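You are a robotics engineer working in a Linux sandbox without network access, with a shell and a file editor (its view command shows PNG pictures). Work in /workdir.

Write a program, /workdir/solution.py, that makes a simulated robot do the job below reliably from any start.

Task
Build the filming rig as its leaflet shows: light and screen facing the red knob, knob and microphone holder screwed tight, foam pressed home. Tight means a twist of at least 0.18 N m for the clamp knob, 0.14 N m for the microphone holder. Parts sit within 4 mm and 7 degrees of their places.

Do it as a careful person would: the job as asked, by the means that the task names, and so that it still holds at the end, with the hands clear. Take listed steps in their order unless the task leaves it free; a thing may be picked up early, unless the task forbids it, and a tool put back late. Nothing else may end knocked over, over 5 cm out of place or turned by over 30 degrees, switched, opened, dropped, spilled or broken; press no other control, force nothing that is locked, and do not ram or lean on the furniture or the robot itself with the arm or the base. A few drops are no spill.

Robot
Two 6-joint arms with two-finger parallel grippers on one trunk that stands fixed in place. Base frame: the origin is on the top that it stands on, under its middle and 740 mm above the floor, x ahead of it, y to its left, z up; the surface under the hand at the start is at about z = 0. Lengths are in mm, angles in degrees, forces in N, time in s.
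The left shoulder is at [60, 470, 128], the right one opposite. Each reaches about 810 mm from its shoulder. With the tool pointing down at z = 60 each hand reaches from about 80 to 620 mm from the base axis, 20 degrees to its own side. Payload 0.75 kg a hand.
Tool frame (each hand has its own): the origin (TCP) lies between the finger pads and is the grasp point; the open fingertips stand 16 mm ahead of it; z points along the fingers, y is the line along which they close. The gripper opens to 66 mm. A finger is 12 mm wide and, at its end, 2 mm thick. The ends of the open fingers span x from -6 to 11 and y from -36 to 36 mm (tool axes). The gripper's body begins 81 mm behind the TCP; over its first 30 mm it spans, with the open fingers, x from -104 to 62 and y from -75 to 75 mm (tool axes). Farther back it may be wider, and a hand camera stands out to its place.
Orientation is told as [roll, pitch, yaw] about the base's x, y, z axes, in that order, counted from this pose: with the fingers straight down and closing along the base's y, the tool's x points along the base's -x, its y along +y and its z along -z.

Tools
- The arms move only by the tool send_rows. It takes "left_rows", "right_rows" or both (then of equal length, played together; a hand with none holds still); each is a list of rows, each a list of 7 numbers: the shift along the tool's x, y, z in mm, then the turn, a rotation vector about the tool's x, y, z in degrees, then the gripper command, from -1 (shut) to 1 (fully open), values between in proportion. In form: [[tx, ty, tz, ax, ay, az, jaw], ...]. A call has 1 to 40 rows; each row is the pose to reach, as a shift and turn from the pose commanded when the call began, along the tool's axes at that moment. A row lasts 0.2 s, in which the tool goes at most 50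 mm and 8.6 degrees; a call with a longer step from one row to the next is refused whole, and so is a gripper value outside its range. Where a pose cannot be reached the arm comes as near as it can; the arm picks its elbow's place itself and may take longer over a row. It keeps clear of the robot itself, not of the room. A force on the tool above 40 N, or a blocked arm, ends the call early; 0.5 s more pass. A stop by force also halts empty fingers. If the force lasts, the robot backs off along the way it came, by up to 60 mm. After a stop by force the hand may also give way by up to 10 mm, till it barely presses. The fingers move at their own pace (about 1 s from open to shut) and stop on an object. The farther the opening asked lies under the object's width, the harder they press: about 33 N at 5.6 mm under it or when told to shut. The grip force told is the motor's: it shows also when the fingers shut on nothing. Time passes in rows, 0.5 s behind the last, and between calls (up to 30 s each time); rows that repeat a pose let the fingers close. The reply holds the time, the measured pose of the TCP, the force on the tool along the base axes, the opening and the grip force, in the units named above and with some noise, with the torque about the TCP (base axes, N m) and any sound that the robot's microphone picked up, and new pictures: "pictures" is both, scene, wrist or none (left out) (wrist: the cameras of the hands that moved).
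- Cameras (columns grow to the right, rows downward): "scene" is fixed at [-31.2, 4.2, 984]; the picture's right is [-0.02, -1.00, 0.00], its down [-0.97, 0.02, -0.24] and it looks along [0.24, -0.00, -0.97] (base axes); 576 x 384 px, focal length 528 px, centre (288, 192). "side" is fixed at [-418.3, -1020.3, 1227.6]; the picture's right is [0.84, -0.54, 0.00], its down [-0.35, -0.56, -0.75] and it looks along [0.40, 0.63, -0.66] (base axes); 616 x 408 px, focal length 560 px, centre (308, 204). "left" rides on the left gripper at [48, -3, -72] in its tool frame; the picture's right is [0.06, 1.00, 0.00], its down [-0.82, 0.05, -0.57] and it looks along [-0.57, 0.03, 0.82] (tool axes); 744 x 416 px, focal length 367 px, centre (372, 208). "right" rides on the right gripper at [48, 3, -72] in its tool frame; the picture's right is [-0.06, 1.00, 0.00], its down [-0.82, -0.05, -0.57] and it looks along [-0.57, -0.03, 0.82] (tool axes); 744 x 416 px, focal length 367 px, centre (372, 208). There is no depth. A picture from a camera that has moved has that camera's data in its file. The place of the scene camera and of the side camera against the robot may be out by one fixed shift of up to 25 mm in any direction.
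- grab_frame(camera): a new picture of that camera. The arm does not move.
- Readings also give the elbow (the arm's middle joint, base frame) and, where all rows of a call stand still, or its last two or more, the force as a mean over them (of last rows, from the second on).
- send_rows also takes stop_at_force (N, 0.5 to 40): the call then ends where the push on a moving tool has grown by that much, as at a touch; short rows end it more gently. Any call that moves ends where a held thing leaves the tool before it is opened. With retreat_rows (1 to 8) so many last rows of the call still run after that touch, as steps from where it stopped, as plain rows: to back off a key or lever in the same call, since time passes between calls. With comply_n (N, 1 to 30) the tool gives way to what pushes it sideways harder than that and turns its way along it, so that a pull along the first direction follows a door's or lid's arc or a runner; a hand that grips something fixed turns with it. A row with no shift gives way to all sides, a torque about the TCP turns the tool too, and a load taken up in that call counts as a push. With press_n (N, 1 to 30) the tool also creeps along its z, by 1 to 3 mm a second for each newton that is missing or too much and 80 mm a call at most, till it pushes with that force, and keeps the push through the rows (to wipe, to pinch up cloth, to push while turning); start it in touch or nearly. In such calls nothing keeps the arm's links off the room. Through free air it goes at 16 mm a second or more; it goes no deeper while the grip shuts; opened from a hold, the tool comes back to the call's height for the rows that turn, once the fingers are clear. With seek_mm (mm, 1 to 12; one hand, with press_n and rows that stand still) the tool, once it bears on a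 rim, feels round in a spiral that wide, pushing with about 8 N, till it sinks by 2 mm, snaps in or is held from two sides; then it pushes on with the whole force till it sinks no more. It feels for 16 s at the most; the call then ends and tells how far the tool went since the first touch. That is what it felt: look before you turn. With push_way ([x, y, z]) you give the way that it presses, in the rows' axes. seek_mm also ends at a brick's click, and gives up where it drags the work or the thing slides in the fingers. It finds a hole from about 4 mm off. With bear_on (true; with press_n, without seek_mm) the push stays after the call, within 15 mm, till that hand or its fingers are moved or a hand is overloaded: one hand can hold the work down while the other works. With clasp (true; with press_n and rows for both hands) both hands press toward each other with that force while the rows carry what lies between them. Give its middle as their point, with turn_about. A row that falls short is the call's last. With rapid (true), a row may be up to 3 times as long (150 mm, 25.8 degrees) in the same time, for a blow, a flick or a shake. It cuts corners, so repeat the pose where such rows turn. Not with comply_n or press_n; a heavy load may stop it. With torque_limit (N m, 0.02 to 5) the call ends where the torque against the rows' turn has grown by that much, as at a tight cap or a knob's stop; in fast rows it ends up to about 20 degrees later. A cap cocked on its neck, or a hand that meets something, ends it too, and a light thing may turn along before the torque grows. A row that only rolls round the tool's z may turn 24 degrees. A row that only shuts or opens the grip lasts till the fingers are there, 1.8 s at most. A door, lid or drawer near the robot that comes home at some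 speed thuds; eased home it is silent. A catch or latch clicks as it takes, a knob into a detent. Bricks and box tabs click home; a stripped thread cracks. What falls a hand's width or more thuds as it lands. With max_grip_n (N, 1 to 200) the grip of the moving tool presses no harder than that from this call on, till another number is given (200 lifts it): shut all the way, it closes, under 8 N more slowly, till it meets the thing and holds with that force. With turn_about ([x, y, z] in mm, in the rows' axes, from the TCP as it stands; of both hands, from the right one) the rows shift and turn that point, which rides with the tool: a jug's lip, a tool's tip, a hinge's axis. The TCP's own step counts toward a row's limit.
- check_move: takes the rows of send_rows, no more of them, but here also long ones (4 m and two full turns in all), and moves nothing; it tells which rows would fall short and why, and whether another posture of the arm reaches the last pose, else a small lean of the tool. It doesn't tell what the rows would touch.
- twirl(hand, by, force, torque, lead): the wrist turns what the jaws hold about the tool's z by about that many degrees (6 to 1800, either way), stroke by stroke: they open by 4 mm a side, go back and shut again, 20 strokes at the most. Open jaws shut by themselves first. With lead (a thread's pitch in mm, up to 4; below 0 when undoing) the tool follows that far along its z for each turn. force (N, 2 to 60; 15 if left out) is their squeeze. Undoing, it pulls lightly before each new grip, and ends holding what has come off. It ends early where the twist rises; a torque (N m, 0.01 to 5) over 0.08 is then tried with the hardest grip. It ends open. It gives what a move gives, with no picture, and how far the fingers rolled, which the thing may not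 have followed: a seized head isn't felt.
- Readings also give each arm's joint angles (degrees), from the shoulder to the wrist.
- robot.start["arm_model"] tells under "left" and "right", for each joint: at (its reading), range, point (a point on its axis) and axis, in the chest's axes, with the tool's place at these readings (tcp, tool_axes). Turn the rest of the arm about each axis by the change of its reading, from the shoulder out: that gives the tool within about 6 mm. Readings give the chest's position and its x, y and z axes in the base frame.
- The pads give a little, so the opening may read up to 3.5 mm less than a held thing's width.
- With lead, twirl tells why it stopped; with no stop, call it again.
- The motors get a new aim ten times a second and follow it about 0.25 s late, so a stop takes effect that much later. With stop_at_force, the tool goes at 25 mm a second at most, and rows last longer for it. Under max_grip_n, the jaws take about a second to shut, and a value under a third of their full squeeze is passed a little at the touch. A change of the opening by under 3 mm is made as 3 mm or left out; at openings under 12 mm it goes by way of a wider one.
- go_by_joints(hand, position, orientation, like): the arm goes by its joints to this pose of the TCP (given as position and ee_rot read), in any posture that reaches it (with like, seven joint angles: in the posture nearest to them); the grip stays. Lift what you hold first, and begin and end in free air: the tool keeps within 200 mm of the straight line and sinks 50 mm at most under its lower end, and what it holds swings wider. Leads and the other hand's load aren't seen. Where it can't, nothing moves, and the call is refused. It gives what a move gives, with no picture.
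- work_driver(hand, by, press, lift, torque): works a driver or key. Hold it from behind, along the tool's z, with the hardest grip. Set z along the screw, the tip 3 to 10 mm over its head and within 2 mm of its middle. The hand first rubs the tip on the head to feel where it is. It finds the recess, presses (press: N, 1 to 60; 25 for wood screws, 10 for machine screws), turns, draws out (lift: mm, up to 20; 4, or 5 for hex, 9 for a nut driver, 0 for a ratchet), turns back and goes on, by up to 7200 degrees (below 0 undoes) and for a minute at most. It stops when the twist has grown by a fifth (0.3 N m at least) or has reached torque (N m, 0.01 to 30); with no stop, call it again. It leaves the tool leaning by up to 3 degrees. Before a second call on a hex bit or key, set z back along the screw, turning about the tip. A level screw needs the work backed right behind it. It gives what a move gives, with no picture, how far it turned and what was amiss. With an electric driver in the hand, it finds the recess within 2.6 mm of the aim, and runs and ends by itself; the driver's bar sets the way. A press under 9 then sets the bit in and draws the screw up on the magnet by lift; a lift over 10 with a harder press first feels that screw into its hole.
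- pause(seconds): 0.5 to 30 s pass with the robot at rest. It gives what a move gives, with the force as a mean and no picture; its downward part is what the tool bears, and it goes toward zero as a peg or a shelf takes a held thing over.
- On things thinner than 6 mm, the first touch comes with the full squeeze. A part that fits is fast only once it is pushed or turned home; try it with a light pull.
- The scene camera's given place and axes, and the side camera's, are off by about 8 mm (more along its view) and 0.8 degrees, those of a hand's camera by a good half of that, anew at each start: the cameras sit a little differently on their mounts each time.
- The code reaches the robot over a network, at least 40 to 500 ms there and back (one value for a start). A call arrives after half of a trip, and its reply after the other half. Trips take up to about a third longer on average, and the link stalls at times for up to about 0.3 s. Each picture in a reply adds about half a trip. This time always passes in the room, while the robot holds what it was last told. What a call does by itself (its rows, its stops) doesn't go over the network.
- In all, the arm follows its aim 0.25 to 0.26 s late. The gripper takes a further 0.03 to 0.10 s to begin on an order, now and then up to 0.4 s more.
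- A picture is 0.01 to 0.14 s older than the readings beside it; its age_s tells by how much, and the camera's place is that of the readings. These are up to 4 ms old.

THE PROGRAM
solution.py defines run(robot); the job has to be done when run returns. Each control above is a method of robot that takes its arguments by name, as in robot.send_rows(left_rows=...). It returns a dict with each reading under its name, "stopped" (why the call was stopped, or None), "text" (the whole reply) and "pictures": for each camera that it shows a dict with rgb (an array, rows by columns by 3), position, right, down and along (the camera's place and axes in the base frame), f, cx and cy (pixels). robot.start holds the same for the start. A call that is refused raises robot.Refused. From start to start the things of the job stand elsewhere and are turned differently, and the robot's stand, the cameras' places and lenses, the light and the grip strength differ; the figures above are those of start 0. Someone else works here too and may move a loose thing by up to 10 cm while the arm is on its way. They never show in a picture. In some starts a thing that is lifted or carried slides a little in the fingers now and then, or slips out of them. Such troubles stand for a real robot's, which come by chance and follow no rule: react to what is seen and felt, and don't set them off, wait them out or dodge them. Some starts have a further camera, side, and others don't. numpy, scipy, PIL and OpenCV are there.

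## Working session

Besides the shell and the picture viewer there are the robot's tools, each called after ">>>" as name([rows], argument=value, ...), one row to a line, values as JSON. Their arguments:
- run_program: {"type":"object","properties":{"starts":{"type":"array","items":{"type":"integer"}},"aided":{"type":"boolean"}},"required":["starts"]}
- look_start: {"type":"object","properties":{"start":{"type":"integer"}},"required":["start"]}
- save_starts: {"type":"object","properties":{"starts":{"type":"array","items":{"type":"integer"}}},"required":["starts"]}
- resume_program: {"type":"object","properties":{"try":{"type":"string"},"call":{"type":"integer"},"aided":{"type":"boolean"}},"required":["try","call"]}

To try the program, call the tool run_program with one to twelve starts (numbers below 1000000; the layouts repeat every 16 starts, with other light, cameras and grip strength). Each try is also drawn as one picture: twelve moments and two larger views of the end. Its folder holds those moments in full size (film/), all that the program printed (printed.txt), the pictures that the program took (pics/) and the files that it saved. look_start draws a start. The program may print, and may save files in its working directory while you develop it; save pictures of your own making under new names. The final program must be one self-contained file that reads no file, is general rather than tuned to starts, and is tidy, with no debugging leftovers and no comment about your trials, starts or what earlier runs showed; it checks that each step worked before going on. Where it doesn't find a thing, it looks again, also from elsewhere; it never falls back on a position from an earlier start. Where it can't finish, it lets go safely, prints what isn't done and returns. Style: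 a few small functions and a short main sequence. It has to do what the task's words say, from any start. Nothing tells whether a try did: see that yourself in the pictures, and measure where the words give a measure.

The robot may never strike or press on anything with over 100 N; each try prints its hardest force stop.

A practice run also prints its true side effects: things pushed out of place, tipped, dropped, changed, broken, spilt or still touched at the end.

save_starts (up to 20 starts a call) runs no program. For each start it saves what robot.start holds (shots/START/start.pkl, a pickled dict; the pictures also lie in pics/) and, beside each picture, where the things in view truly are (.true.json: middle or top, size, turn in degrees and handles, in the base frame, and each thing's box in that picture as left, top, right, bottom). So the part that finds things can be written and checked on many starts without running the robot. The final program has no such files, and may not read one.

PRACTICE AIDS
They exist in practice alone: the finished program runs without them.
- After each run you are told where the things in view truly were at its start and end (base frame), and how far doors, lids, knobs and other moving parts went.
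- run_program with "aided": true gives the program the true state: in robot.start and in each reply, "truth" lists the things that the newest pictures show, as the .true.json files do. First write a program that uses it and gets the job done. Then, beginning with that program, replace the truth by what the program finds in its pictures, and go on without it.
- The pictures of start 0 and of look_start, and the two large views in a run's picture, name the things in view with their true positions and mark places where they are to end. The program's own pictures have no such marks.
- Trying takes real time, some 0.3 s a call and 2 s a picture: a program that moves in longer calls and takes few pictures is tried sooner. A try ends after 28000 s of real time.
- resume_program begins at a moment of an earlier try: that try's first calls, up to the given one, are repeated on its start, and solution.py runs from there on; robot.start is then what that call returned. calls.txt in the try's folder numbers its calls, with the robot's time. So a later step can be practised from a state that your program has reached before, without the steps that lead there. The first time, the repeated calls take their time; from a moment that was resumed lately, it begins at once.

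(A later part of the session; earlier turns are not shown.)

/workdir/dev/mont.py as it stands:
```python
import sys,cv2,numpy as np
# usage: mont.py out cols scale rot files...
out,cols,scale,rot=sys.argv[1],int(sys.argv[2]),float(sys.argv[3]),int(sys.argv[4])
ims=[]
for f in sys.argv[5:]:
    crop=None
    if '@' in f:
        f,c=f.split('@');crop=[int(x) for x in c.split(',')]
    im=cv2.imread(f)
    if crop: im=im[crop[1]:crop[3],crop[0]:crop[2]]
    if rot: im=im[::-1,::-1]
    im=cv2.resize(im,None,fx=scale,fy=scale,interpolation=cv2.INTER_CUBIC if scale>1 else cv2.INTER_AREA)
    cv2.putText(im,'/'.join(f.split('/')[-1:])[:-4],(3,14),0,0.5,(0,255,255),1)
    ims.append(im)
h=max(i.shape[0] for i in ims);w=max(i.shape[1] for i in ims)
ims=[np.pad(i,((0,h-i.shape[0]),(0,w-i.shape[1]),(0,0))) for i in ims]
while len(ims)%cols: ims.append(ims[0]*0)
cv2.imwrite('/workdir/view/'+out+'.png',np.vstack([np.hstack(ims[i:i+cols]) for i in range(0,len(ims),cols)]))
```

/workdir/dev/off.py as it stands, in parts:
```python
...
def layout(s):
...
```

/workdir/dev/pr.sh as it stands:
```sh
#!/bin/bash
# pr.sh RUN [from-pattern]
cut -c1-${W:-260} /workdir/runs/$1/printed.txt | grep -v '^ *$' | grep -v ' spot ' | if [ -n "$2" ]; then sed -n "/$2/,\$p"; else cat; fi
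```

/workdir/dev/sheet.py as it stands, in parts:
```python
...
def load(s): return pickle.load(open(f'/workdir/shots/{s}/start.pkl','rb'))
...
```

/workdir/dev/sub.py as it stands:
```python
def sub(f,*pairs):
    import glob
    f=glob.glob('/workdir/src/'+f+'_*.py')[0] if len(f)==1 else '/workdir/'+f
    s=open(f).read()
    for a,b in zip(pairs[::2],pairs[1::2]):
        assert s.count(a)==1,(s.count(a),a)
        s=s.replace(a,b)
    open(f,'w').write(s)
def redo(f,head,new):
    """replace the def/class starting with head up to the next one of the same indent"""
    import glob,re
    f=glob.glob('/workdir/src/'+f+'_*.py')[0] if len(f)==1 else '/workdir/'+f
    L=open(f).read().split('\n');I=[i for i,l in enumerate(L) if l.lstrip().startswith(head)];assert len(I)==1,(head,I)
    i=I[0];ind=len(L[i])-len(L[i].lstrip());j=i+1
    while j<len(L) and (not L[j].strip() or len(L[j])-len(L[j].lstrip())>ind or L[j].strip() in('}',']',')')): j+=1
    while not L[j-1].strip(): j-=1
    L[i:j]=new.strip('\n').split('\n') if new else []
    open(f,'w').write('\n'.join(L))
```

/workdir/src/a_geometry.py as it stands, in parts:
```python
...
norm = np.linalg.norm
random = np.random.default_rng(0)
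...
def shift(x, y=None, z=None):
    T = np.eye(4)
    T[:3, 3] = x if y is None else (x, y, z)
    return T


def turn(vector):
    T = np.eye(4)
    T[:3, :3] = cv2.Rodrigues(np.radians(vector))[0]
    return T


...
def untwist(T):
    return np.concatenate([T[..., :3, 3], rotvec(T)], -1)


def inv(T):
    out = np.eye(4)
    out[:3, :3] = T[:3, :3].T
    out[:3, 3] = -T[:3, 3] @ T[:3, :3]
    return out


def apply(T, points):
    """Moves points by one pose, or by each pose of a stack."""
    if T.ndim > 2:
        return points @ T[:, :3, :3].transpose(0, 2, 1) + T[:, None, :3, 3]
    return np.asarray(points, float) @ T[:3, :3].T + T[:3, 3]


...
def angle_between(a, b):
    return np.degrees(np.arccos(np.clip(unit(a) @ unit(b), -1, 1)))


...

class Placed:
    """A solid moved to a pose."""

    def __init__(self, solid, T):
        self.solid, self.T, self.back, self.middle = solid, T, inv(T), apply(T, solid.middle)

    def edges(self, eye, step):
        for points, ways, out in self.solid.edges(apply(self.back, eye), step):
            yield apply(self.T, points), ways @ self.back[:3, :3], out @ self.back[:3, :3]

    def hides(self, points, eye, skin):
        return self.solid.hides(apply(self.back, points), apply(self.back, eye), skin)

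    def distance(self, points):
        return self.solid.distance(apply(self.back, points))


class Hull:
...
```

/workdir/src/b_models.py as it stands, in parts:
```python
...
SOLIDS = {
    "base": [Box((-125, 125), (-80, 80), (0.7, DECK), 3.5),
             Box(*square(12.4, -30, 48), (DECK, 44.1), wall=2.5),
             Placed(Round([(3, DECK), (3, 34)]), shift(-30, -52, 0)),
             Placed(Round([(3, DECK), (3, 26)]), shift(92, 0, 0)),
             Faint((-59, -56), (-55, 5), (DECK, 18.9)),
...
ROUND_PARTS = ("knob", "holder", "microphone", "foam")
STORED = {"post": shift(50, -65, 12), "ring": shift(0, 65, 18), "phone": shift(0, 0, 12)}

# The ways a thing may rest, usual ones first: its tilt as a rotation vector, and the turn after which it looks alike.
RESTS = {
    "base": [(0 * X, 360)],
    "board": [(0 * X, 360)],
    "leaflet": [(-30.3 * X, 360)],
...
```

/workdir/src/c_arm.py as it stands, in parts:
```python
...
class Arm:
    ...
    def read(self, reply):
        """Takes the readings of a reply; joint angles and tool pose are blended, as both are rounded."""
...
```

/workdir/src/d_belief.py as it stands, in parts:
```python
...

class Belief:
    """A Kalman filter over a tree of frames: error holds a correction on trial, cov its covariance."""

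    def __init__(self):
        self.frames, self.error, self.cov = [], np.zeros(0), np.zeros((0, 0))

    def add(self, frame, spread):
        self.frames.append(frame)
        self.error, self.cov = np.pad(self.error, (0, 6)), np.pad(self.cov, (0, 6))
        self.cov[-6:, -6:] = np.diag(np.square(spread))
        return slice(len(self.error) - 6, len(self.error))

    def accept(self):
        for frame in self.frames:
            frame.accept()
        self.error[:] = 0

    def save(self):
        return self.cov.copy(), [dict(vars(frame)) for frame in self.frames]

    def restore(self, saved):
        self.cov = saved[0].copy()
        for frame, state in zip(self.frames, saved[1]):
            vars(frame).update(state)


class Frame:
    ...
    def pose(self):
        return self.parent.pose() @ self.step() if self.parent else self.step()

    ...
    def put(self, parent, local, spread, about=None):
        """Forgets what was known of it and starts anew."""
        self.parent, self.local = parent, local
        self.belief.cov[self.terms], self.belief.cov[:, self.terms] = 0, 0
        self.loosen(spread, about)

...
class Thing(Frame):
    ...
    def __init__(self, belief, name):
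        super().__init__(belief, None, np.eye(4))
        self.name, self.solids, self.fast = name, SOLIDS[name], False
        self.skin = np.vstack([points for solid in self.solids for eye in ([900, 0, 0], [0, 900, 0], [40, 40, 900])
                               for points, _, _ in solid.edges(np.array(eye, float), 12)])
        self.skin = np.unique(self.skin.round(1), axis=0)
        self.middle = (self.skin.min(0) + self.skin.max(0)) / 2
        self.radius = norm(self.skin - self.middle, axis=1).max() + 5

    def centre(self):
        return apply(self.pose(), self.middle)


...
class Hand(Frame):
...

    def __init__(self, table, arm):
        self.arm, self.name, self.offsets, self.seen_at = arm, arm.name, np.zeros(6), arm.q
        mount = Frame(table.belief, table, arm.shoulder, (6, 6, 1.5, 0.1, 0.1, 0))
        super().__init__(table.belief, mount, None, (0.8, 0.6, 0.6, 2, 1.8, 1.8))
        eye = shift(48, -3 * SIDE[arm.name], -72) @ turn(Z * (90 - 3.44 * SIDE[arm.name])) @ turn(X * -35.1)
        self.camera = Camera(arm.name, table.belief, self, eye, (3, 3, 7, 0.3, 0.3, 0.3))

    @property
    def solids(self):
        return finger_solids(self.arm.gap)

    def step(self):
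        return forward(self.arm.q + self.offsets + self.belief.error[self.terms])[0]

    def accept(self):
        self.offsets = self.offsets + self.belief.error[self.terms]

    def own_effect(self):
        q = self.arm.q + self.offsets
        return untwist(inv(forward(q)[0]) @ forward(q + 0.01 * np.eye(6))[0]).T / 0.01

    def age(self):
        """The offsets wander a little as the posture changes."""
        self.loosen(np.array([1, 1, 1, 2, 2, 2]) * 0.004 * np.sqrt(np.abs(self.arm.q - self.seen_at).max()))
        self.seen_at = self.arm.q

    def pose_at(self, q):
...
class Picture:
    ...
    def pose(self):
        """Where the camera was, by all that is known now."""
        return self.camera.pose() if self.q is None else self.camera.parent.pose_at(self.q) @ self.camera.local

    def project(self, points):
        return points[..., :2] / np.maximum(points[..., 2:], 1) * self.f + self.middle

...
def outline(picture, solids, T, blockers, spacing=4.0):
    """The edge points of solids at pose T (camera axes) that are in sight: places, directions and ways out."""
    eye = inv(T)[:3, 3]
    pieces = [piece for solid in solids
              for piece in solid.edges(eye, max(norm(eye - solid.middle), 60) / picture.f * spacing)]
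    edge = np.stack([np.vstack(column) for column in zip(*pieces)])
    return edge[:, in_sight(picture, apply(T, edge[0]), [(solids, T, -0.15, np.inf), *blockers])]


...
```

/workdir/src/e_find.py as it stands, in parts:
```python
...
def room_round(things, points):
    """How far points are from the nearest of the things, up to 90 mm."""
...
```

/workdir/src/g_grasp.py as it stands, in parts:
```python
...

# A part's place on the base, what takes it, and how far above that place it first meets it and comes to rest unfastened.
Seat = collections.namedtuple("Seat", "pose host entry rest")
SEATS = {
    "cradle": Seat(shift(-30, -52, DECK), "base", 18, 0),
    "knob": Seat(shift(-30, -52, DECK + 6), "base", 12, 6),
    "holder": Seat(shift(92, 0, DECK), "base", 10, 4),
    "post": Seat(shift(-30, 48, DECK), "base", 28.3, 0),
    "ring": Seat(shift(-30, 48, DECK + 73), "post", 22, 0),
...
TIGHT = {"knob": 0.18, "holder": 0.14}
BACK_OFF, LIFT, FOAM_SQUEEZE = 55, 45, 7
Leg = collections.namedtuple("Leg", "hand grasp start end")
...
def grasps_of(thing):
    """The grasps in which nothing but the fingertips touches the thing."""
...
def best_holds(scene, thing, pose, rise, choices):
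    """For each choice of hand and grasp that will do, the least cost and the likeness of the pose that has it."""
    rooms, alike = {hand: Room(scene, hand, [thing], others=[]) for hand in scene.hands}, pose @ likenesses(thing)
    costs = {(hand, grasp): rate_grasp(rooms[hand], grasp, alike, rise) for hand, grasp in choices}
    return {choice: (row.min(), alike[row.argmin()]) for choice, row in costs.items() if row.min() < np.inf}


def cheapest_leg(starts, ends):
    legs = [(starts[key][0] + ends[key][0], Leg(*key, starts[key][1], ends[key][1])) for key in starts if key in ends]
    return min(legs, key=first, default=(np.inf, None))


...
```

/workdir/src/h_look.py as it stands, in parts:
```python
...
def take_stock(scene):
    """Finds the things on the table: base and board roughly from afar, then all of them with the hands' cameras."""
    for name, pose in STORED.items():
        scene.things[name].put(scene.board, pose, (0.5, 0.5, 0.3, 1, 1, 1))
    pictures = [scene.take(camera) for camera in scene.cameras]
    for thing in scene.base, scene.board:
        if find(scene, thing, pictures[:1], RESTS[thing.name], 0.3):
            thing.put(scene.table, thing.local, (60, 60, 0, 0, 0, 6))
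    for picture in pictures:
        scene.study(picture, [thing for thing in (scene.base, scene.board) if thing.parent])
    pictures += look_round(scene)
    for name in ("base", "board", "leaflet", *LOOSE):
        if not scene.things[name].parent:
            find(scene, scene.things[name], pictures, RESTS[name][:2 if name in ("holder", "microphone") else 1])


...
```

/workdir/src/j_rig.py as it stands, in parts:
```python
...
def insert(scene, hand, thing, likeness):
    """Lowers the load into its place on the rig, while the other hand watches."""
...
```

```bash
cd /workdir && python dev/mont.py a 2 0.5 0 runs/025_start3/v130.jpg runs/025_start3/v132.jpg runs/025_start1/v145.jpg runs/025_start1/v150.jpg; grep -n -A12 "^55[4-9]\|^56[0-4]" runs/025_start1/calls.txt | head -30 | cut -c1-200; for s in 2 4; do W=200 dev/pr.sh 025_start$s "CHECKPOINT foam" | grep -v "settle" | head -22; done
```

```text
554:554 1150.8 s send_rows
555:555 1152.4 s send_rows
556:556 1154.6 s send_rows
557:557 1154.6 s grab_frame
558:558 1156.4 s send_rows
559:559 1161.0 s send_rows
560:560 1168.0 s send_rows
561:561 1168.0 s grab_frame
562:562 1168.7 s grab_frame
563:563 1168.8 s grab_frame
564:564 1172.7 s send_rows
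565-565 1174.8 s send_rows
566-566 1177.0 s send_rows
567-567 1177.0 s grab_frame
568-568 1177.1 s grab_frame
569-569 1179.2 s send_rows
570-570 1180.3 s send_rows
571-571 1181.5 s send_rows
572-572 1182.7 s send_rows
573-573 1183.8 s send_rows
574-574 1185.0 s send_rows
575-575 1186.1 s send_rows
576-576 1187.3 s send_rows
[500 1115s] CHECKPOINT foam
[500 1115s] plan foam 9 25 [2.4] 2.45
[500 1115s] leg right [ -3.    0.   26.5 180.    0.    0. ] [307.28 -46.25 117.3 ]
  pic 129 right base 0.85/125 crad 0.36/18 hold 0.94/40 phon 0.94/19 foam 1.00/128
  pic 130 right base 0.71/84 hold 0.89/19 foam 1.00/164
[508 1140s] at grasp [ 0.54 -0.14 -0.3   0.12  0.01 -0.46] [0.6 1.3 5.3]
[509 1142s] STOP send_rows stopped in row 2 (right hand): the held thing left the tool; the commanded pose is now the measured one
[509 1142s] gripped foam 36.3 42 1.7
  pic 131 right base 0.96/85 crad 1.00/34 hold 0.94/38 foam 0.53/112
  trials 0.54 0.22 0.43
[511 1144s] lifted [-4.98 -0.21  4.68  1.02 -5.19 -0.05] 34.7
[512 1148s] vantage left 16 3.04 [390.8   51.81 223.61]
  pic 132 left base 0.96/159 crad 0.86/121 knob 0.98/29 hold 0.94/87 ring 0.96/291 phon 0.99/56 micr 0.89/110 boar 0.97/46 foam 0.68/52
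  trials 0.69 0.71 0.71
  pic 133 left base 0.97/158 crad 0.87/121 knob 0.98/29 hold 0.94/87 ring 0.96/291 phon 0.99/56 micr 0.89/110 boar 0.97/46 foam 0.67/56
  pic 134 right base 0.99/74 crad 0.92/119 knob 0.97/53 hold 0.81/29 phon 0.97/127 boar 0.80/301 foam 0.54/176
  trials 0.69/0.40 0.52/0.29 0.71/0.48 0.15/0.71 0.71/0.54 0.49/0.70
[516 1156s] hover [ 7.85  4.57 59.98 -0.63 -4.96 -0.  ] in hand [  3.13  -3.23  26.31 179.8   -0.46  -0.57]
  pic 135 left base 0.97/158 crad 0.87/121 knob 0.98/29 hold 0.91/87 ring 0.95/292 phon 0.98/56 micr 0.96/98 boar 1.00/47 foam 1.00/47
  pic 136 right base 0.99/91 crad 0.89/115 knob 0.95/23 hold 0.90/82 ring 1.00/20 phon 0.97/128 micr 0.76/72 boar 0.81/253 foam 0.99/205
  trials 1.00/0.26 0.36/1.00 1.00/0.75 0.78/1.00 1.00/0.99
[521 1166s] hover [-0.81 -2.38 34.01  0.14  0.13  1.63] in hand [  2.61  -0.08  26.63 179.9   -2.67  -0.26]
[590 1259s] CHECKPOINT foam
[590 1259s] plan foam 9 28 [2.5] 2.47
[590 1259s] leg right [  3.    0.   26.5   0.  180.    0. ] [239.04   7.29 117.3 ]
  pic 162 right foam 1.00/117
  pic 163 right foam 1.00/148
[597 1276s] at grasp [-0.56  1.17 -0.83  0.03  0.34 -2.97] [2.1 1.2 3.8]
[598 1278s] STOP send_rows stopped in row 2 (right hand): the held thing left the tool; the commanded pose is now the measured one
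[598 1278s] gripped foam 33.6 42 3.4
  pic 164 right foam 0.69/92
  trials 0.49 0.61 0.67
[600 1281s] lifted [-14.71  -2.42  15.02  -0.15   3.54  -0.36] 33.6
[600 1281s] plan foam 1 29 [1.2] 1.19
[600 1281s] leg right [-12.6    2.56  40.57   0.56 176.46  -0.23] [239.04   7.27 117.3 ]
[601 1289s] vantage left 27 2.92 [279.46 119.16 223.34]
  pic 165 left base 0.95/95 crad 0.96/103 knob 0.94/40 hold 0.81/85 ring 0.91/190 phon 0.97/54 micr 0.90/109 foam 0.76/52
  trials 0.34 0.62 0.68
  pic 166 left base 0.97/92 crad 0.97/103 knob 0.94/40 hold 0.86/86 ring 0.99/190 phon 0.96/54 micr 0.89/109 foam 0.65/56
  pic 167 right base 0.93/129 hold 0.84/63 boar 0.90/189 foam 0.51/127
  trials 0.71/0.58 0.50/0.70 0.73/0.57 0.55/0.25 0.72/0.63 0.77/0.27
[605 1297s] hover [-13.68   5.68  67.53   3.43  -5.55  10.38] in hand [  2.83   2.95  26.87  16.86 178.29  -6.49]
  pic 168 left base 0.97/92 crad 0.94/102 knob 0.94/41 hold 0.79/86 ring 0.98/189 phon 0.99/54 micr 0.95/97 foam 1.00/47
  pic 169 right base 0.99/142 knob 1.00/21 hold 0.87/80 phon 0.95/66 micr 0.68/57 boar 1.00/64 foam 1.00/181
```

View /workdir/view/a.png

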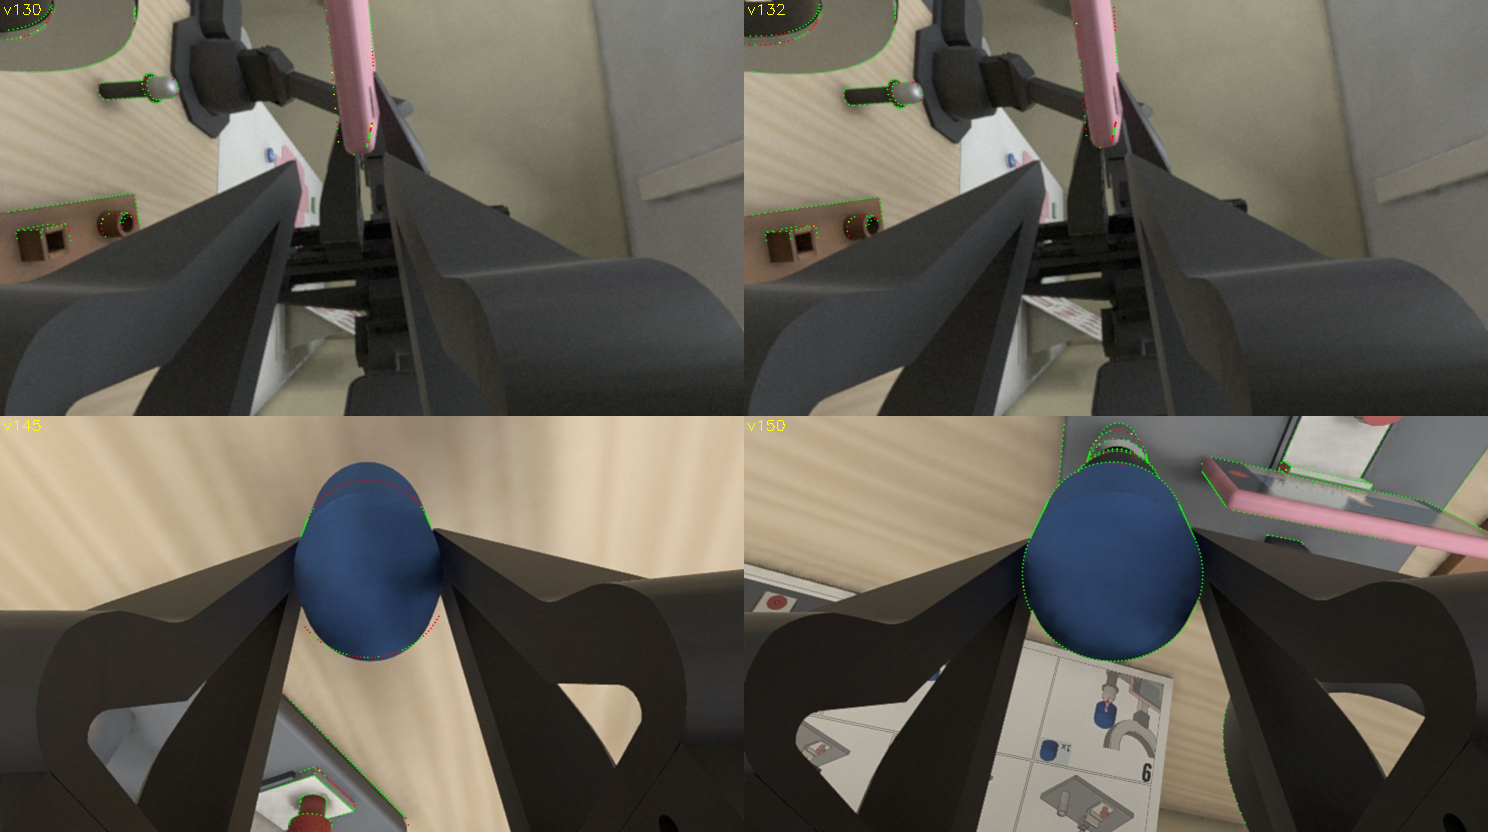

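```bash
cd /workdir && cat dev/tplan.py dev/off.py; ls shots | head -40 | tr '\n' ' '; python - <<'EOF'
import json,glob
for s in range(16):
    T={}
    for f in glob.glob(f'shots/{s}/pics/*.true.json'):
        d=json.load(open(f))
        for t in (d if isinstance(d,list) else d['things']): T[t['name']]=t
    print(s,*[ '%s(%d,%d,%d)'%(k[:4],*T[n]['centre'][:2],T[n]['yaw']) for k,n in (('base','filming rig base'),('boar','parts board'),('leaf','leaflet'),('crad','phone cradle'),('knob','clamp knob'),('hold','microphone holder'),('mic','microphone'),('foam','foam cover')) if n in T])
EOF
```

```text
import sys
exec(open('/workdir/dev/off.py').read())
L=[]
def log(*a): L.append(a)
for s in range(int(sys.argv[1]),16,2):
    sc=layout(s);print(s,end=': ')
    for n,(seat,*d) in SEATS.items():
        th=sc.things[n];t=time.process_time()
        try: legs=plan_legs(sc,th);out=''.join(l.hand.name[0]+'%d'%angle_between(l.grasp.pose[:3,2],-Z)+('@%d'%l.grasp.pose[0,3] if n in('ring','phone') else '')+('R' if l.grasp.width==23 else '') for l in legs)
        except Setback as e: out='FAIL %d %d'%L[-1][2:4]
        print(n[:4],out,'%.1f (%.0fs)'%(L[-1][-1],time.process_time()-t),end=' | ',flush=True)
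        th.put(sc.things['base'],seat,np.zeros(6))
    print()
# offline helpers: rebuild survey pictures with calibrated cameras
import glob
exec(''.join(open(f).read() for f in sorted(glob.glob('/workdir/src/[a-z]_*.py'))+['/workdir/dev/debug.py']))
SURVEYS=sorted(glob.glob('/workdir/runs/00[89]_start*'),key=lambda f:int(f.split('start')[1]))
def survey(path):
    D=pickle.load(open(path+'/tape.pkl','rb'))
    class R: start=D['start']
    sc=Scene(R);shots=[o['pictures'][kw['camera']] for k,kw,o in D['tape'] if k=='grab_frame'][1:]
    nf=len(sc.cameras);n=(len(shots)-nf-4)//2;shots=shots[:nf]+shots[nf+2:nf+2+n]+shots[nf+4+n:]
    def views():
        for shot,v in zip(shots,D['views']):
            for h,q,g in zip(sc.hands,v['qs'],v['gs']): h.arm.q,h.arm.gap=q,g
            cam=[c for c in sc.cameras+[h.camera for h in sc.hands] if c.name==v['name']][0]
            R.grab_frame=lambda camera: dict(pictures={camera:shot})
            p=sc.take(cam)
            if cam.parent is sc.table: cam.local=v['C']
            else:
                fit(p,cam.parent,[]);Dev.pics={};m=cam.parent.parent;m.local=v['C']@inv(cam.pose())@m.local
            p=sc.take(cam);p.pose=lambda C=v['C']:C
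            yield p
    return sc,D,views()
def layout(s):
    class R: start=pickle.load(open(f'/workdir/shots/{s}/start.pkl','rb'))
    sc=Scene(R);Dev.truth={}
    for f in glob.glob(f'/workdir/shots/{s}/pics/*.true.json'):
        for t in json.load(open(f))['things']:
            if t['name'] in TRUE: Dev.truth[TRUE[t['name']]]=t
    Dev.truth.setdefault('board',dict(Dev.truth['phone'],foot_top_z=[0,0]))
    if s==14: Dev.truth['microphone']['yaw']+=90
    for n,t in sc.things.items(): t.put(sc.table,true_pose(t),np.zeros(6))
    return sc
def describe(l):
    G=l.grasp.pose;return '%s %s z%s y%s'%(l.hand.name[0],G[:3,3].round(),G[:3,2].round(1),G[:3,1].round(1))
0 1 10 11 12 13 14 15 2 3 4 5 6 7 8 9 0 base(272,-69,179) boar(208,191,-56) leaf(525,-94,-89) crad(43,-121,-34) knob(281,-249,106) hold(147,-244,-112) mic(277,94,-21) foam(369,-291,-9)
1 base(328,-37,-80) boar(369,226,-90) leaf(616,-215,-89) crad(214,-368,-113) knob(478,-185,-105) hold(309,-279,2) mic(211,200,-52) foam(173,-195,72)
2 base(212,-42,-2) boar(320,164,-83) leaf(618,-152,-88) crad(439,-15,-10) knob(402,-123,176) hold(423,-282,118) mic(198,269,75) foam(246,-198,3)
3 base(375,-47,92) boar(437,236,-72) leaf(628,-158,-89) crad(299,-250,-154) knob(109,-232,163) hold(244,61,54) mic(202,245,104) foam(391,-248,-143)
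4 base(328,12,-179) boar(444,221,-88) leaf(612,-156,-96) crad(239,-199,-128) knob(319,-350,63) hold(380,-164,93) mic(223,194,148) foam(426,-287,131)
5 base(244,-46,-17) boar(446,220,-76) leaf(618,-175,-90) crad(335,-429,73) knob(199,-340,-170) hold(445,-130,45) mic(209,176,-174) foam(431,-383,-78)
6 base(188,-101,-64) boar(418,241,-61) leaf(628,-160,-87) crad(456,30,57) knob(326,-414,54) hold(392,-71,97) mic(244,254,5) foam(196,-296,85)
7 base(234,-31,176) boar(407,237,-69) leaf(601,-126,-92) crad(305,-421,46) knob(108,-256,178) hold(385,-171,-50) mic(229,204,3) foam(415,-313,-145)
8 base(211,-48,9) boar(287,181,-94) leaf(528,-139,-89) crad(146,-277,-56) knob(366,-392,-177) hold(262,-262,103) mic(147,112,-156) foam(326,-269,-4)
9 base(352,-18,-96) boar(460,253,-105) leaf(608,-236,-86) crad(180,-127,-162) knob(281,-371,63) hold(308,-427,179) mic(511,70,65) foam(375,-250,-118)
10 base(288,-129,-31) boar(312,162,-61) leaf(631,-183,-89) crad(276,-388,-66) knob(473,-86,-141) hold(365,-473,65) mic(532,236,21) foam(433,-310,-63)
11 base(270,-79,18) boar(440,248,-123) leaf(585,-288,-93) crad(216,-286,-36) knob(428,-313,176) hold(336,-268,25) mic(212,200,35) foam(417,-249,-103)
12 base(212,21,79) boar(448,241,-105) leaf(560,-131,-86) crad(284,-207,74) knob(170,-260,158) hold(387,-228,-1) mic(402,88,-99) foam(123,-197,-80)
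13 base(233,-62,91) boar(166,225,-94) leaf(451,-204,-96) crad(180,-275,-19) knob(261,-232,56) hold(39,-215,70) mic(58,117,-148) foam(100,-320,176)
14 base(210,9,24) leaf(627,-45,-92) crad(428,-241,143) knob(203,-232,95) hold(460,134,106) mic(395,190,-22) foam(473,-68,-136)
15 base(271,-26,175) boar(273,206,-110) leaf(626,-193,-92) crad(424,-405,-110) knob(402,-206,122) hold(358,-285,58) mic(212,104,-145) foam(293,-189,103)
```

```bash
cd /workdir && cp -r src src_bak1 && cat > dev/tplan2.py <<'EOF'
import sys
exec(open('/workdir/dev/off.py').read())
def log(*a): pass
rng=np.random.default_rng(int(sys.argv[1]))
def d(l): return l.hand.name[0]+'%d@%d'%(angle_between(l.grasp.pose[:3,2],-Z),l.grasp.pose[0,3]) if l else '-'
for s in list(range(int(sys.argv[1]),16,2))+[100+k for k in range(14)]:
    sc=layout(s if s<16 else 1)
    if s>=16:
        while 1:
            sc.base.local=shift(rng.uniform(185,380),rng.uniform(-130,25),0)@turn(Z*rng.uniform(0,360))
            sc.board.local=shift(rng.uniform(165,465),rng.uniform(160,255),0)@turn(Z*rng.uniform(-125,-55))
            if room_round([sc.base],apply(sc.board.pose(),sc.board.skin)).min()>15: break
        for n,p in STORED.items(): sc.things[n].put(sc.board,p,np.zeros(6))
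        sc.things['microphone'].local=shift(100,330,0);sc.things['foam'].local=shift(300,-330,0)
    print(s,untwist(sc.base.pose())[[0,1,5]].round(),untwist(sc.board.pose())[[0,1,5]].round(),end=': ')
    for n,seat in SEATS.items():
        th=sc.things[n]
        if n in('ring','phone'):
            choices=dict.fromkeys(itertools.product(sc.hands,grasps_of(th)))
            picks=best_holds(sc,th,th.pose(),LIFT,choices);places=best_holds(sc,th,sc.base.pose()@seat.pose,seat.entry+20,choices)
            c,l=cheapest_leg(picks,places);out='%s %.1f %s'%(n[:4],c,d(l))
            if c>4.5:
                P=[]
                for yaw in(0,180):
                    stops=best_holds(sc,th,sc.board.pose()@STORED[n]@turn(Z*yaw),LIFT,choices)
                    (a,o),(b,on)=cheapest_leg(picks,stops),cheapest_leg(stops,places);P.append((a+b,b,d(o),d(on)))
                out+=' board %.1f (%.1f) %s %s'%min(P)
            print(out,end=' | ',flush=True)
        th.put(sc.base,seat.pose,np.zeros(6))
    print()
EOF
(python dev/tplan2.py 0 > /tmp/a0 & python dev/tplan2.py 1 > /tmp/a1; wait); sort -n /tmp/a0 /tmp/a1
```

```text
0 [272. -69. 179.] [208. 191. -56.]: ring 2.4 l90@-6 | phon 7.3 l29@64 board 8.4 (7.3) l0@3 l29@64 | 
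1 [328. -37. -80.] [369. 226. -90.]: ring 1.5 l39@-1 | phon 4.9 l75@-50 board 6.1 (4.9) l0@-3 l75@-50 | 
2 [212. -42.  -2.] [320. 164. -83.]: ring 1.5 l19@0 | phon 9.2 r45@60 board 10.3 (9.2) l0@3 r45@60 | 
3 [375. -47.  92.] [437. 236. -72.]: ring inf - board 3.0 (1.7) l0@-3 l39@6 | phon inf - board 6.4 (5.2) l0@3 l59@61 | 
4 [ 328.   12. -179.] [444. 221. -88.]: ring 1.8 l90@-3 | phon inf - board 6.2 (5.1) l0@3 l59@61 | 
5 [244. -46. -17.] [446. 220. -76.]: ring 1.4 l19@-5 | phon 13.9 l29@-59 board 15.1 (13.9) l0@3 l29@-59 | 
6 [ 188. -101.  -64.] [418. 241. -61.]: ring 1.5 l39@-1 | phon 5.5 l75@-50 board 6.6 (5.5) l0@3 l75@-50 | 
7 [234. -31. 176.] [407. 237. -69.]: ring 1.9 l90@3 | phon inf - board 7.8 (6.6) l0@3 l45@48 | 
8 [211. -48.   9.] [287. 181. -94.]: ring 3.1 l39@18 | phon 16.4 r29@59 board 17.3 (16.2) l0@3 r29@-59 | 
9 [352. -18. -96.] [ 460.  253. -105.]: ring 1.7 l39@-6 | phon 4.7 l75@-50 board 5.8 (4.7) l0@-3 l75@-50 | 
10 [ 288. -129.  -31.] [312. 162. -61.]: ring 1.7 l39@-6 | phon 6.1 l59@-28 board 7.2 (6.1) l0@3 l59@-28 | 
11 [270. -79.  18.] [ 440.  248. -123.]: ring inf - board 4.2 (2.3) l0@3 l90@0 | phon inf - board inf (inf) l0@3 - | 
12 [212.  21.  79.] [ 448.  241. -105.]: ring 4.3 l19@-39 | phon 6.6 l45@64 board 6.3 (5.2) l0@-3 l59@61 | 
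13 [233. -62.  91.] [166. 225. -94.]: ring 3.2 l19@38 | phon 8.2 l29@64 board 8.3 (6.9) l0@3 l45@64 | 
14 [210.   9.  24.] [ 477.  314. -109.]: ring 2.3 l59@7 | phon 5.3 l45@64 board 6.4 (5.3) l0@3 l45@64 | 
15 [271. -26. 175.] [ 273.  206. -110.]: ring 2.1 l90@-3 | phon 7.3 l29@64 board 6.3 (5.2) l0@3 l45@64 | 
100 [ 346.  -67. -162.] [173. 232. -87.]: ring 2.0 r59@7 | phon 5.5 r45@64 board 6.7 (5.5) l0@3 r45@64 | 
100 [309. -88.  15.] [170. 237. -61.]: ring 2.6 l90@-6 | phon inf - board inf (inf) l0@3 - | 
101 [ 303.  -17. -164.] [ 446.  238. -125.]: ring 2.3 l90@-6 | phon 5.5 l59@61 board 6.5 (5.4) l0@-3 l45@64 | 
101 [225. -89. -90.] [249. 206. -56.]: ring 1.6 l39@-1 | phon 14.4 l29@-59 board 15.5 (14.4) l0@3 l29@-59 | 
102 [ 352. -125.  -97.] [218. 242. -87.]: ring 2.1 l90@3 | phon 5.4 r45@64 board 6.6 (5.4) l0@3 r45@64 | 
102 [ 373.  -18. -165.] [248. 175. -57.]: ring 2.3 l90@-3 | phon 7.7 l29@64 board 8.8 (7.7) l0@3 l29@64 | 
103 [ 286. -112. -136.] [398. 218. -61.]: ring 2.0 l90@3 | phon 5.2 l59@-64 board 6.3 (5.2) l0@3 l59@-64 | 
103 [243. -64.  10.] [202. 224. -80.]: ring 5.7 l72@-53 board 3.6 (2.4) l0@3 l90@0 | phon inf - board inf (inf) l0@3 - | 
104 [193. -48. 165.] [184. 221. -65.]: ring 2.2 l90@-3 | phon inf - board inf (14.6) - l29@59 | 
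104 [305. -71.  -1.] [459. 225. -79.]: ring 1.7 l39@-6 | phon 5.9 l45@-60 board 7.1 (5.9) l0@3 l45@-60 | 
105 [301. -90. -58.] [318. 209. -72.]: ring 1.5 l39@-1 | phon 6.5 l75@-50 board 7.6 (6.5) l0@3 l75@-50 | 
105 [319. -70.  49.] [ 381.  210. -103.]: ring inf - board 3.1 (1.8) l0@3 l59@7 | phon 13.8 l45@40 board 6.4 (5.3) l0@3 l59@61 | 
106 [ 222. -117.  -52.] [423. 243. -92.]: ring 1.5 l39@-1 | phon 5.3 l45@-64 board 6.4 (5.3) l0@-3 l45@-64 | 
106 [301. -78. 141.] [432. 182. -81.]: ring 2.4 l90@0 | phon inf - board 6.4 (5.2) l0@3 l59@61 | 
107 [ 238. -129. -128.] [ 381.  239. -105.]: ring 2.0 l90@3 | phon 4.7 l75@-50 board 5.8 (4.7) l0@-3 l75@-50 | 
107 [ 251. -107.  162.] [ 404.  182. -121.]: ring 2.3 r59@4 | phon 5.4 l45@64 board 6.4 (5.3) l0@3 l45@64 | 
108 [227. -31. -70.] [454. 174. -91.]: ring 1.5 l39@-1 | phon 5.4 r59@61 board 6.5 (5.4) l0@-3 r59@61 | 
108 [264. -99.  33.] [339. 188. -78.]: ring 3.0 r90@0 | phon inf - board 6.4 (5.2) l0@3 r59@-61 | 
109 [ 359.  -64. -148.] [172. 224. -61.]: ring 2.5 l90@0 | phon 5.5 r59@61 board 6.6 (5.5) l0@3 r59@61 | 
109 [370. -59. -87.] [314. 210. -70.]: ring 1.7 l59@-4 | phon 5.2 l59@-61 board 6.4 (5.2) l0@3 l59@-61 | 
110 [ 346.    7. -122.] [ 239.  233. -110.]: ring 2.3 l90@6 | phon 4.8 l59@-64 board 6.0 (4.8) l0@3 l59@-64 | 
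110 [366.  20.   5.] [424. 253. -58.]: ring 1.4 l19@0 | phon 4.9 l59@-61 board 6.0 (4.9) l0@3 l59@-61 | 
111 [ 347. -120.  -63.] [ 214.  196. -103.]: ring 1.8 l39@-1 | phon 6.7 r45@60 board 7.8 (6.7) l0@3 r45@60 | 
111 [214.  21. -40.] [ 412.  206. -109.]: ring 1.3 l19@0 | phon 4.8 l75@-50 board 5.9 (4.8) l0@-3 l75@-50 | 
112 [ 320. -102.  143.] [167. 185. -96.]: ring 2.5 l90@0 | phon 6.8 l29@64 board 7.3 (6.0) l0@-3 l45@64 | 
112 [333. -51. -26.] [ 185.  240. -120.]: ring 1.5 l39@-1 | phon 4.8 l59@-64 board 6.0 (4.8) l0@3 l59@-64 | 
113 [206. -32. 137.] [383. 222. -95.]: ring 1.9 l90@-3 | phon 6.8 l29@64 board 6.3 (5.2) l0@-3 l59@61 | 
113 [252. -63. -12.] [ 334.  185. -108.]: ring 1.5 l39@-1 | phon 13.9 l29@-59 board 15.0 (13.9) l0@-3 l29@-59 | 
```

```bash
cd /workdir && cat dev/mont.py; python dev/mont.py a 3 1.3 0 runs/025_start3/v130.jpg@560,0,900,420 runs/025_start3/v132.jpg@560,0,900,420 runs/025_start3/v127.jpg@560,0,900,420; W=200 dev/pr.sh 025_start4 "CHECKPOINT phone" | head -30;  W=200 dev/pr.sh 025_start3 "CHECKPOINT ring" | head -24
```

```text
import sys,cv2,numpy as np
# usage: mont.py out cols scale rot files...
out,cols,scale,rot=sys.argv[1],int(sys.argv[2]),float(sys.argv[3]),int(sys.argv[4])
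ims=[]
for f in sys.argv[5:]:
    crop=None
    if '@' in f:
        f,c=f.split('@');crop=[int(x) for x in c.split(',')]
    im=cv2.imread(f)
    if crop: im=im[crop[1]:crop[3],crop[0]:crop[2]]
    if rot: im=im[::-1,::-1]
    im=cv2.resize(im,None,fx=scale,fy=scale,interpolation=cv2.INTER_CUBIC if scale>1 else cv2.INTER_AREA)
    cv2.putText(im,'/'.join(f.split('/')[-1:])[:-4],(3,14),0,0.5,(0,255,255),1)
    ims.append(im)
h=max(i.shape[0] for i in ims);w=max(i.shape[1] for i in ims)
ims=[np.pad(i,((0,h-i.shape[0]),(0,w-i.shape[1]),(0,0))) for i in ims]
while len(ims)%cols: ims.append(ims[0]*0)
cv2.imwrite('/workdir/view/'+out+'.png',np.vstack([np.hstack(ims[i:i+cols]) for i in range(0,len(ims),cols)]))
[486 1065s] CHECKPOINT phone
[486 1065s] plan phone 142 24 [inf 7.5] 7.5
[486 1065s] leg left [ -0.35   0.    64.6    0.   135.     0.  ] [240.   0. 295.]
  pic 134 left base 0.84/117 crad 0.95/65 knob 0.90/29 hold 0.97/14 ring 1.00/91 boar 0.81/277 foam 1.00/18 phon 0.99/129
[492 1082s]   settle 2 [-0.25  0.15 -0.62] [-0.12  2.21 -1.47  0.61  0.68 -0.03]
  pic 135 left base 0.93/74 crad 0.97/43 ring 0.99/99 boar 0.81/388 foam 0.96/27 phon 0.72/175
  trials 0.70 0.70 0.70
[494 1084s] at grasp [ 2.45 -1.92  2.69  0.47  0.23 -0.15] [-4.6  2.6  2.4]
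[495 1086s] gripped phone 8.6 9 21.0
  pic 136 left base 0.96/110 crad 0.96/155 knob 0.98/75 hold 0.81/49 ring 1.00/30 boar 0.87/94 phon 1.00/197
[497 1088s] lifted [-2.1   0.26 -2.59  2.62 -0.31 -2.75] 8.6
  pic 137 left ring 0.86/103 phon 0.99/198
[499 1095s] leg right [  52.53    0.     59.15   -0.   -120.     -0.  ] [360.78   5.8   21.3 ]
  pic 138 right base 0.93/70 hold 0.87/68 ring 0.96/80 boar 0.82/84 micr 0.96/48 phon 0.65/104
  trials 0.66 0.64 0.65
[504 1111s]   settle 3 [0.5  0.08 0.92] [ 0.03  0.01 -0.09  0.28  0.11  0.05]
  pic 139 right base 0.91/63 hold 0.75/59 ring 0.95/86 boar 0.74/67 micr 1.00/27 phon 0.68/121
  trials 0.69 0.69 0.69
[506 1114s] at grasp [-0.8  -0.72  0.97  0.06 -0.21 -0.2 ] [ 1.7 -0.4  3.5]
[507 1115s] gripped phone 8.9 9 20.7
  pic 140 right base 0.85/36 hold 0.79/25 boar 0.83/78!16 micr 0.79/42 phon 0.99/173
[512 1125s] lifted [-0.63 -0.08 -2.41 -0.37 -0.36 -0.4 ] 8.9
[514 1141s] vantage left 50 0.87 [391.41  91.72 169.36]
  pic 141 left base 0.84/79 crad 0.72/227 knob 0.37/46 hold 0.97/16 ring 0.82/347 phon 0.99/136
  pic 142 left base 0.87/81 crad 0.74/227 knob 0.37/46 hold 0.94/16 ring 0.83/346 phon 0.97/138
  pic 143 right base 0.87/93 crad 0.76/24 post 0.48/39 ring 0.88/176 boar 0.81/324 phon 0.98/172!27
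[518 1146s] hover [-0.14  1.24 44.92  0.3  -0.25 -0.43] in hand [-25.51   0.87  72.09   0.12 119.89  -0.74]
[520 1152s]   settle 2 [ 0.05 -0.24 -0.01] [ 0.01 -0.39  0.1  -0.71 -0.11 -0.04]
  pic 144 left base 0.90/71 crad 0.78/185 knob 0.47/48 hold 0.95/16 ring 0.88/364 phon 0.94/137
  pic 145 right base 0.96/114 crad 0.95/25 knob 1.00/22 post 0.73/57 ring 0.88/132 boar 0.86/295 phon 0.99/171!17
[399 909s] CHECKPOINT ring
[399 909s] plan ring 116 239 [inf 5.9] 5.92
[399 909s] leg left [-27.99   0.   155.97 155.88   0.    90.  ] [240.     0.   244.85]
  pic 109 left base 0.86/104 crad 0.80/35 hold 0.91/76 boar 0.89/191 phon 0.95/35 ring 0.96/175
[405 934s]   settle 2 [ 0.98 -0.36  0.26] [-0.47  1.56 -1.64  1.01  0.32 -0.38]
  pic 110 left base 0.97/94 crad 0.97/17 hold 0.89/83 boar 0.92/186 phon 0.87/29 ring 0.97/154
[407 936s] at grasp [ 0.98 -0.29 -0.45 -0.04  0.12 -0.06] [-7.1  1.9  1. ]
[408 937s] gripped ring 19.5 20 32.2
  pic 111 left base 0.83/121 crad 0.91/138 knob 1.00/40 hold 0.95/78 post 0.98/23 boar 0.84/76 ring 0.95/149
[410 940s] lifted [-0.7  -0.01 -0.26 -0.11 -0.02 -0.12] 19.5
  pic 112 left base 1.00/16 ring 0.94/150
[412 944s] leg right [  0.77  10.89 159.    89.   -15.69 -15.69] [331.38 -81.81  88.3 ]
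  pic 113 right micr 0.78/38 ring 0.76/366
  trials 0.76 0.76 0.75
[418 960s]   settle 4 [ 0.72 -1.06  0.13] [ 0.05 -0.24 -0.11  0.33 -0.19  0.18]
  pic 114 right ring 0.82/247
  trials 0.81 0.81 0.81
[420 963s] at grasp [ 0.4  -1.26  1.21  0.26  0.    0.01] [-0.8 -2.5  1.2]
[421 964s] gripped ring 23.8 23 32.5
  pic 115 right micr 0.76/20 ring 0.81/144
  trials 0.80 0.81 0.81
[426 976s] lifted [ 0.52  0.23 -4.56 -0.03  0.56  0.9 ] 23.8
[428 991s] vantage left 21 0.57 [369.58  32.19 227.2 ]
  pic 116 left base 1.00/28 post 0.97/56 foam 1.00/39 ring 0.86/613
```

View /workdir/view/a.png

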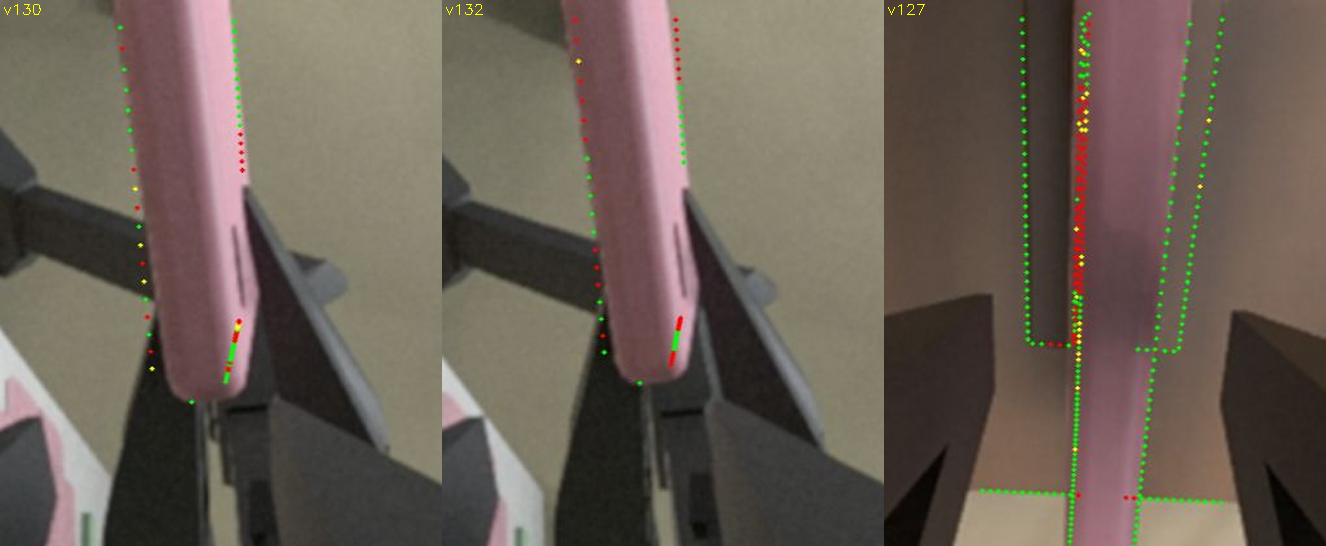

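```bash
cd /workdir && cat > /tmp/ed.py <<'EOF'
import sys; sys.path.insert(0,'/workdir/dev')
from sub import *
redo('a','class Placed:','''
class Placed:
    """A solid moved to a pose, and perhaps stretched a little."""

    def __init__(self, solid, T):
        self.solid, self.T, self.back, self.middle = solid, T, np.linalg.inv(T), apply(T, solid.middle)

    def edges(self, eye, step):
        for points, ways, out in self.solid.edges(apply(self.back, eye), step):
            yield apply(self.T, points), ways @ self.T[:3, :3].T, out @ self.back[:3, :3]

    def hides(self, points, eye, skin):
        return self.solid.hides(apply(self.back, points), apply(self.back, eye), skin)

    def distance(self, points):
        return self.solid.distance(apply(self.back, points))
''')
# seats move to the models
s=open('/workdir/src/g_grasp.py').read()
i,j=s.index("# A part's place on the base"),s.index('BACK_OFF, LIFT')
block=s[i:j];open('/workdir/src/g_grasp.py','w').write(s[:i]+s[j:])
sub('b','''STORED = {"post": shift(50, -65, 12), "ring": shift(0, 65, 18), "phone": shift(0, 0, 12)}
''','\n'+block.replace('TIGHT =','''STORED = {
    "post": Seat(shift(50, -65, 12), "board", 22, 0),
    "ring": Seat(shift(0, 65, 18), "board", 22, 0),
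    "phone": Seat(shift(0, 0, 12), "board", 15, 0),
}
TIGHT =''').replace("A part's place on the base,","A part's place on base or board,").replace("that place it first","it first").replace("it first meets it and comes to rest unfastened","that place it first meets it and rests unfastened"))
sub('h','''for name, pose in STORED.items():
        scene.things[name].put(scene.board, pose,''','''for name, seat in STORED.items():
        scene.things[name].put(scene.board, seat.pose,''')
sub('d','''for piece in solid.edges(eye, max(norm(eye - solid.middle), 60) / picture.f * spacing)]
    edge = np.stack([np.vstack(column) for column in zip(*pieces)])
''','''for piece in solid.edges(eye, max(norm(eye - solid.middle), 60) / picture.f * 0.7 * spacing)]
    edge = np.stack([np.vstack(column) for column in zip(*pieces)])
    gaps = norm(np.diff(picture.project(apply(T, edge[0])), axis=0, prepend=0), axis=1)
    edge = edge[:, np.diff(np.cumsum(np.minimum(gaps, spacing)) // (0.85 * spacing), prepend=0) > 0]
''','''        self.name, self.solids, self.fast = name, SOLIDS[name], False
''','''        self.name, self.fast = name, False
''','''    def centre(self):
''','''    @property
    def solids(self):
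        """Its shape; the foam is as thin as the fingers press it, and bulges the other ways."""
        if self.name != "foam" or not isinstance(self.parent, Hand):
            return SOLIDS[self.name]
        thin, closing = np.clip((self.parent.arm.gap + FOAM_K[0]) / 42, 0.5, 1), self.local[1, :3]
        S = np.diag([thin ** -FOAM_K[1]] * 2 + [thin ** -FOAM_K[2], 1])
        S[:3, :3] += (thin - S[0, 0]) * np.outer(closing, closing)
        return [Placed(solid, shift(self.middle) @ S @ shift(-self.middle)) for solid in SOLIDS[self.name]]

    def centre(self):
''','''class Belief:''','''FOAM_K = [1, 0.4, 0.4]


class Belief:''')
EOF
python /tmp/ed.py; sed -n '/^ROUND_PARTS/,/^TIGHT/p' src/b_models.py; ls runs/025_start1/pics | tail -5; cat dev/fit1.py
```

```text
ROUND_PARTS = ("knob", "holder", "microphone", "foam")

# A part's place on base or board, what takes it, and how far above that place it first meets it and rests unfastened.
Seat = collections.namedtuple("Seat", "pose host entry rest")
SEATS = {
    "cradle": Seat(shift(-30, -52, DECK), "base", 18, 0),
    "knob": Seat(shift(-30, -52, DECK + 6), "base", 12, 6),
    "holder": Seat(shift(92, 0, DECK), "base", 10, 4),
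    "post": Seat(shift(-30, 48, DECK), "base", 28.3, 0),
    "ring": Seat(shift(-30, 48, DECK + 73), "post", 22, 0),
    "phone": Seat(shift(-30, -0.4, DECK + 6), "cradle", 28, 0),
    "microphone": Seat(shift(92, 0, DECK + 40), "holder", 24, 0),
    "foam": Seat(shift(92, 0, DECK + 102), "microphone", 27, 4),
}
STORED = {
    "post": Seat(shift(50, -65, 12), "board", 22, 0),
    "ring": Seat(shift(0, 65, 18), "board", 22, 0),
    "phone": Seat(shift(0, 0, 12), "board", 15, 0),
}
TIGHT = {"knob": 0.18, "holder": 0.14}
654_right.png
657_scene.json
657_scene.png
658_side.json
658_side.png
import sys;sys.path.insert(0,'/workdir/dev')
from fit0 import *
def truth(s): 
    d={}
    for c in('scene','side'): d.update({t['name']:t for t in json.load(open(f'/workdir/shots/{s}/pics/000_{c}.true.json'))['things']})
    return d
G.update(bh=15,br=3,sx=-30,sy=48,sw=12.3,swall=2.5,kx=-30,ky=-52,kr=2.8,kh=33,mx=92,my=0,mr=2.8,mh=25,rx0=26,rx1=29,ry0=-55,ry1=5,rh=18,dr=2,pw=7.9,psw=14,psh=34,gr=72.5,gi=49.6,g0=-10,g1=10,gw=-6,gs=11.9,cx=-45,cy=-62,cr=14.5,ci=10.5,ch=34,lx=40,ly0=5.2,ly1=13,lh=27)
def geom(s):
    T=truth(s);g=dict(G);b=T['filming rig base'];d=T['phone']
    g.update(Bx=b['centre'][0],By=b['centre'][1],Ba=b['yaw'],Dx=d['centre'][0],Dy=d['centre'][1],Da=d['yaw']);return g
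if __name__=='__main__':
  for s in map(int,sys.argv[1:]):
    g=geom(s);ms=models(g)
    V=[v for v in loadviews(f'runs/004_start{s}/log.pkl') if v['tag'].startswith('base')]
    for v in V:
        coarse(v,ms,Kof(g,v),60);fitcam(v,ms,Kof(g,v))
    W=[v for v in V if v.get('q',0)>.5];print(s,len(V),len(W))
    ba([v for v in W if 'back' not in v['tag']],g,['Dx','Dy','Da','bh','br','sx','sy','sw','sh','swall','kx','ky','kh','mx','my','mh','ry0','ry1'],(5,4,3,2.5))
    for v in V: fitcam(v,models(g),Kof(g,v),(5,4,3,2.5))
    pickle.dump((V,g),open(f'data/V4_{s}.pkl','wb'))
```

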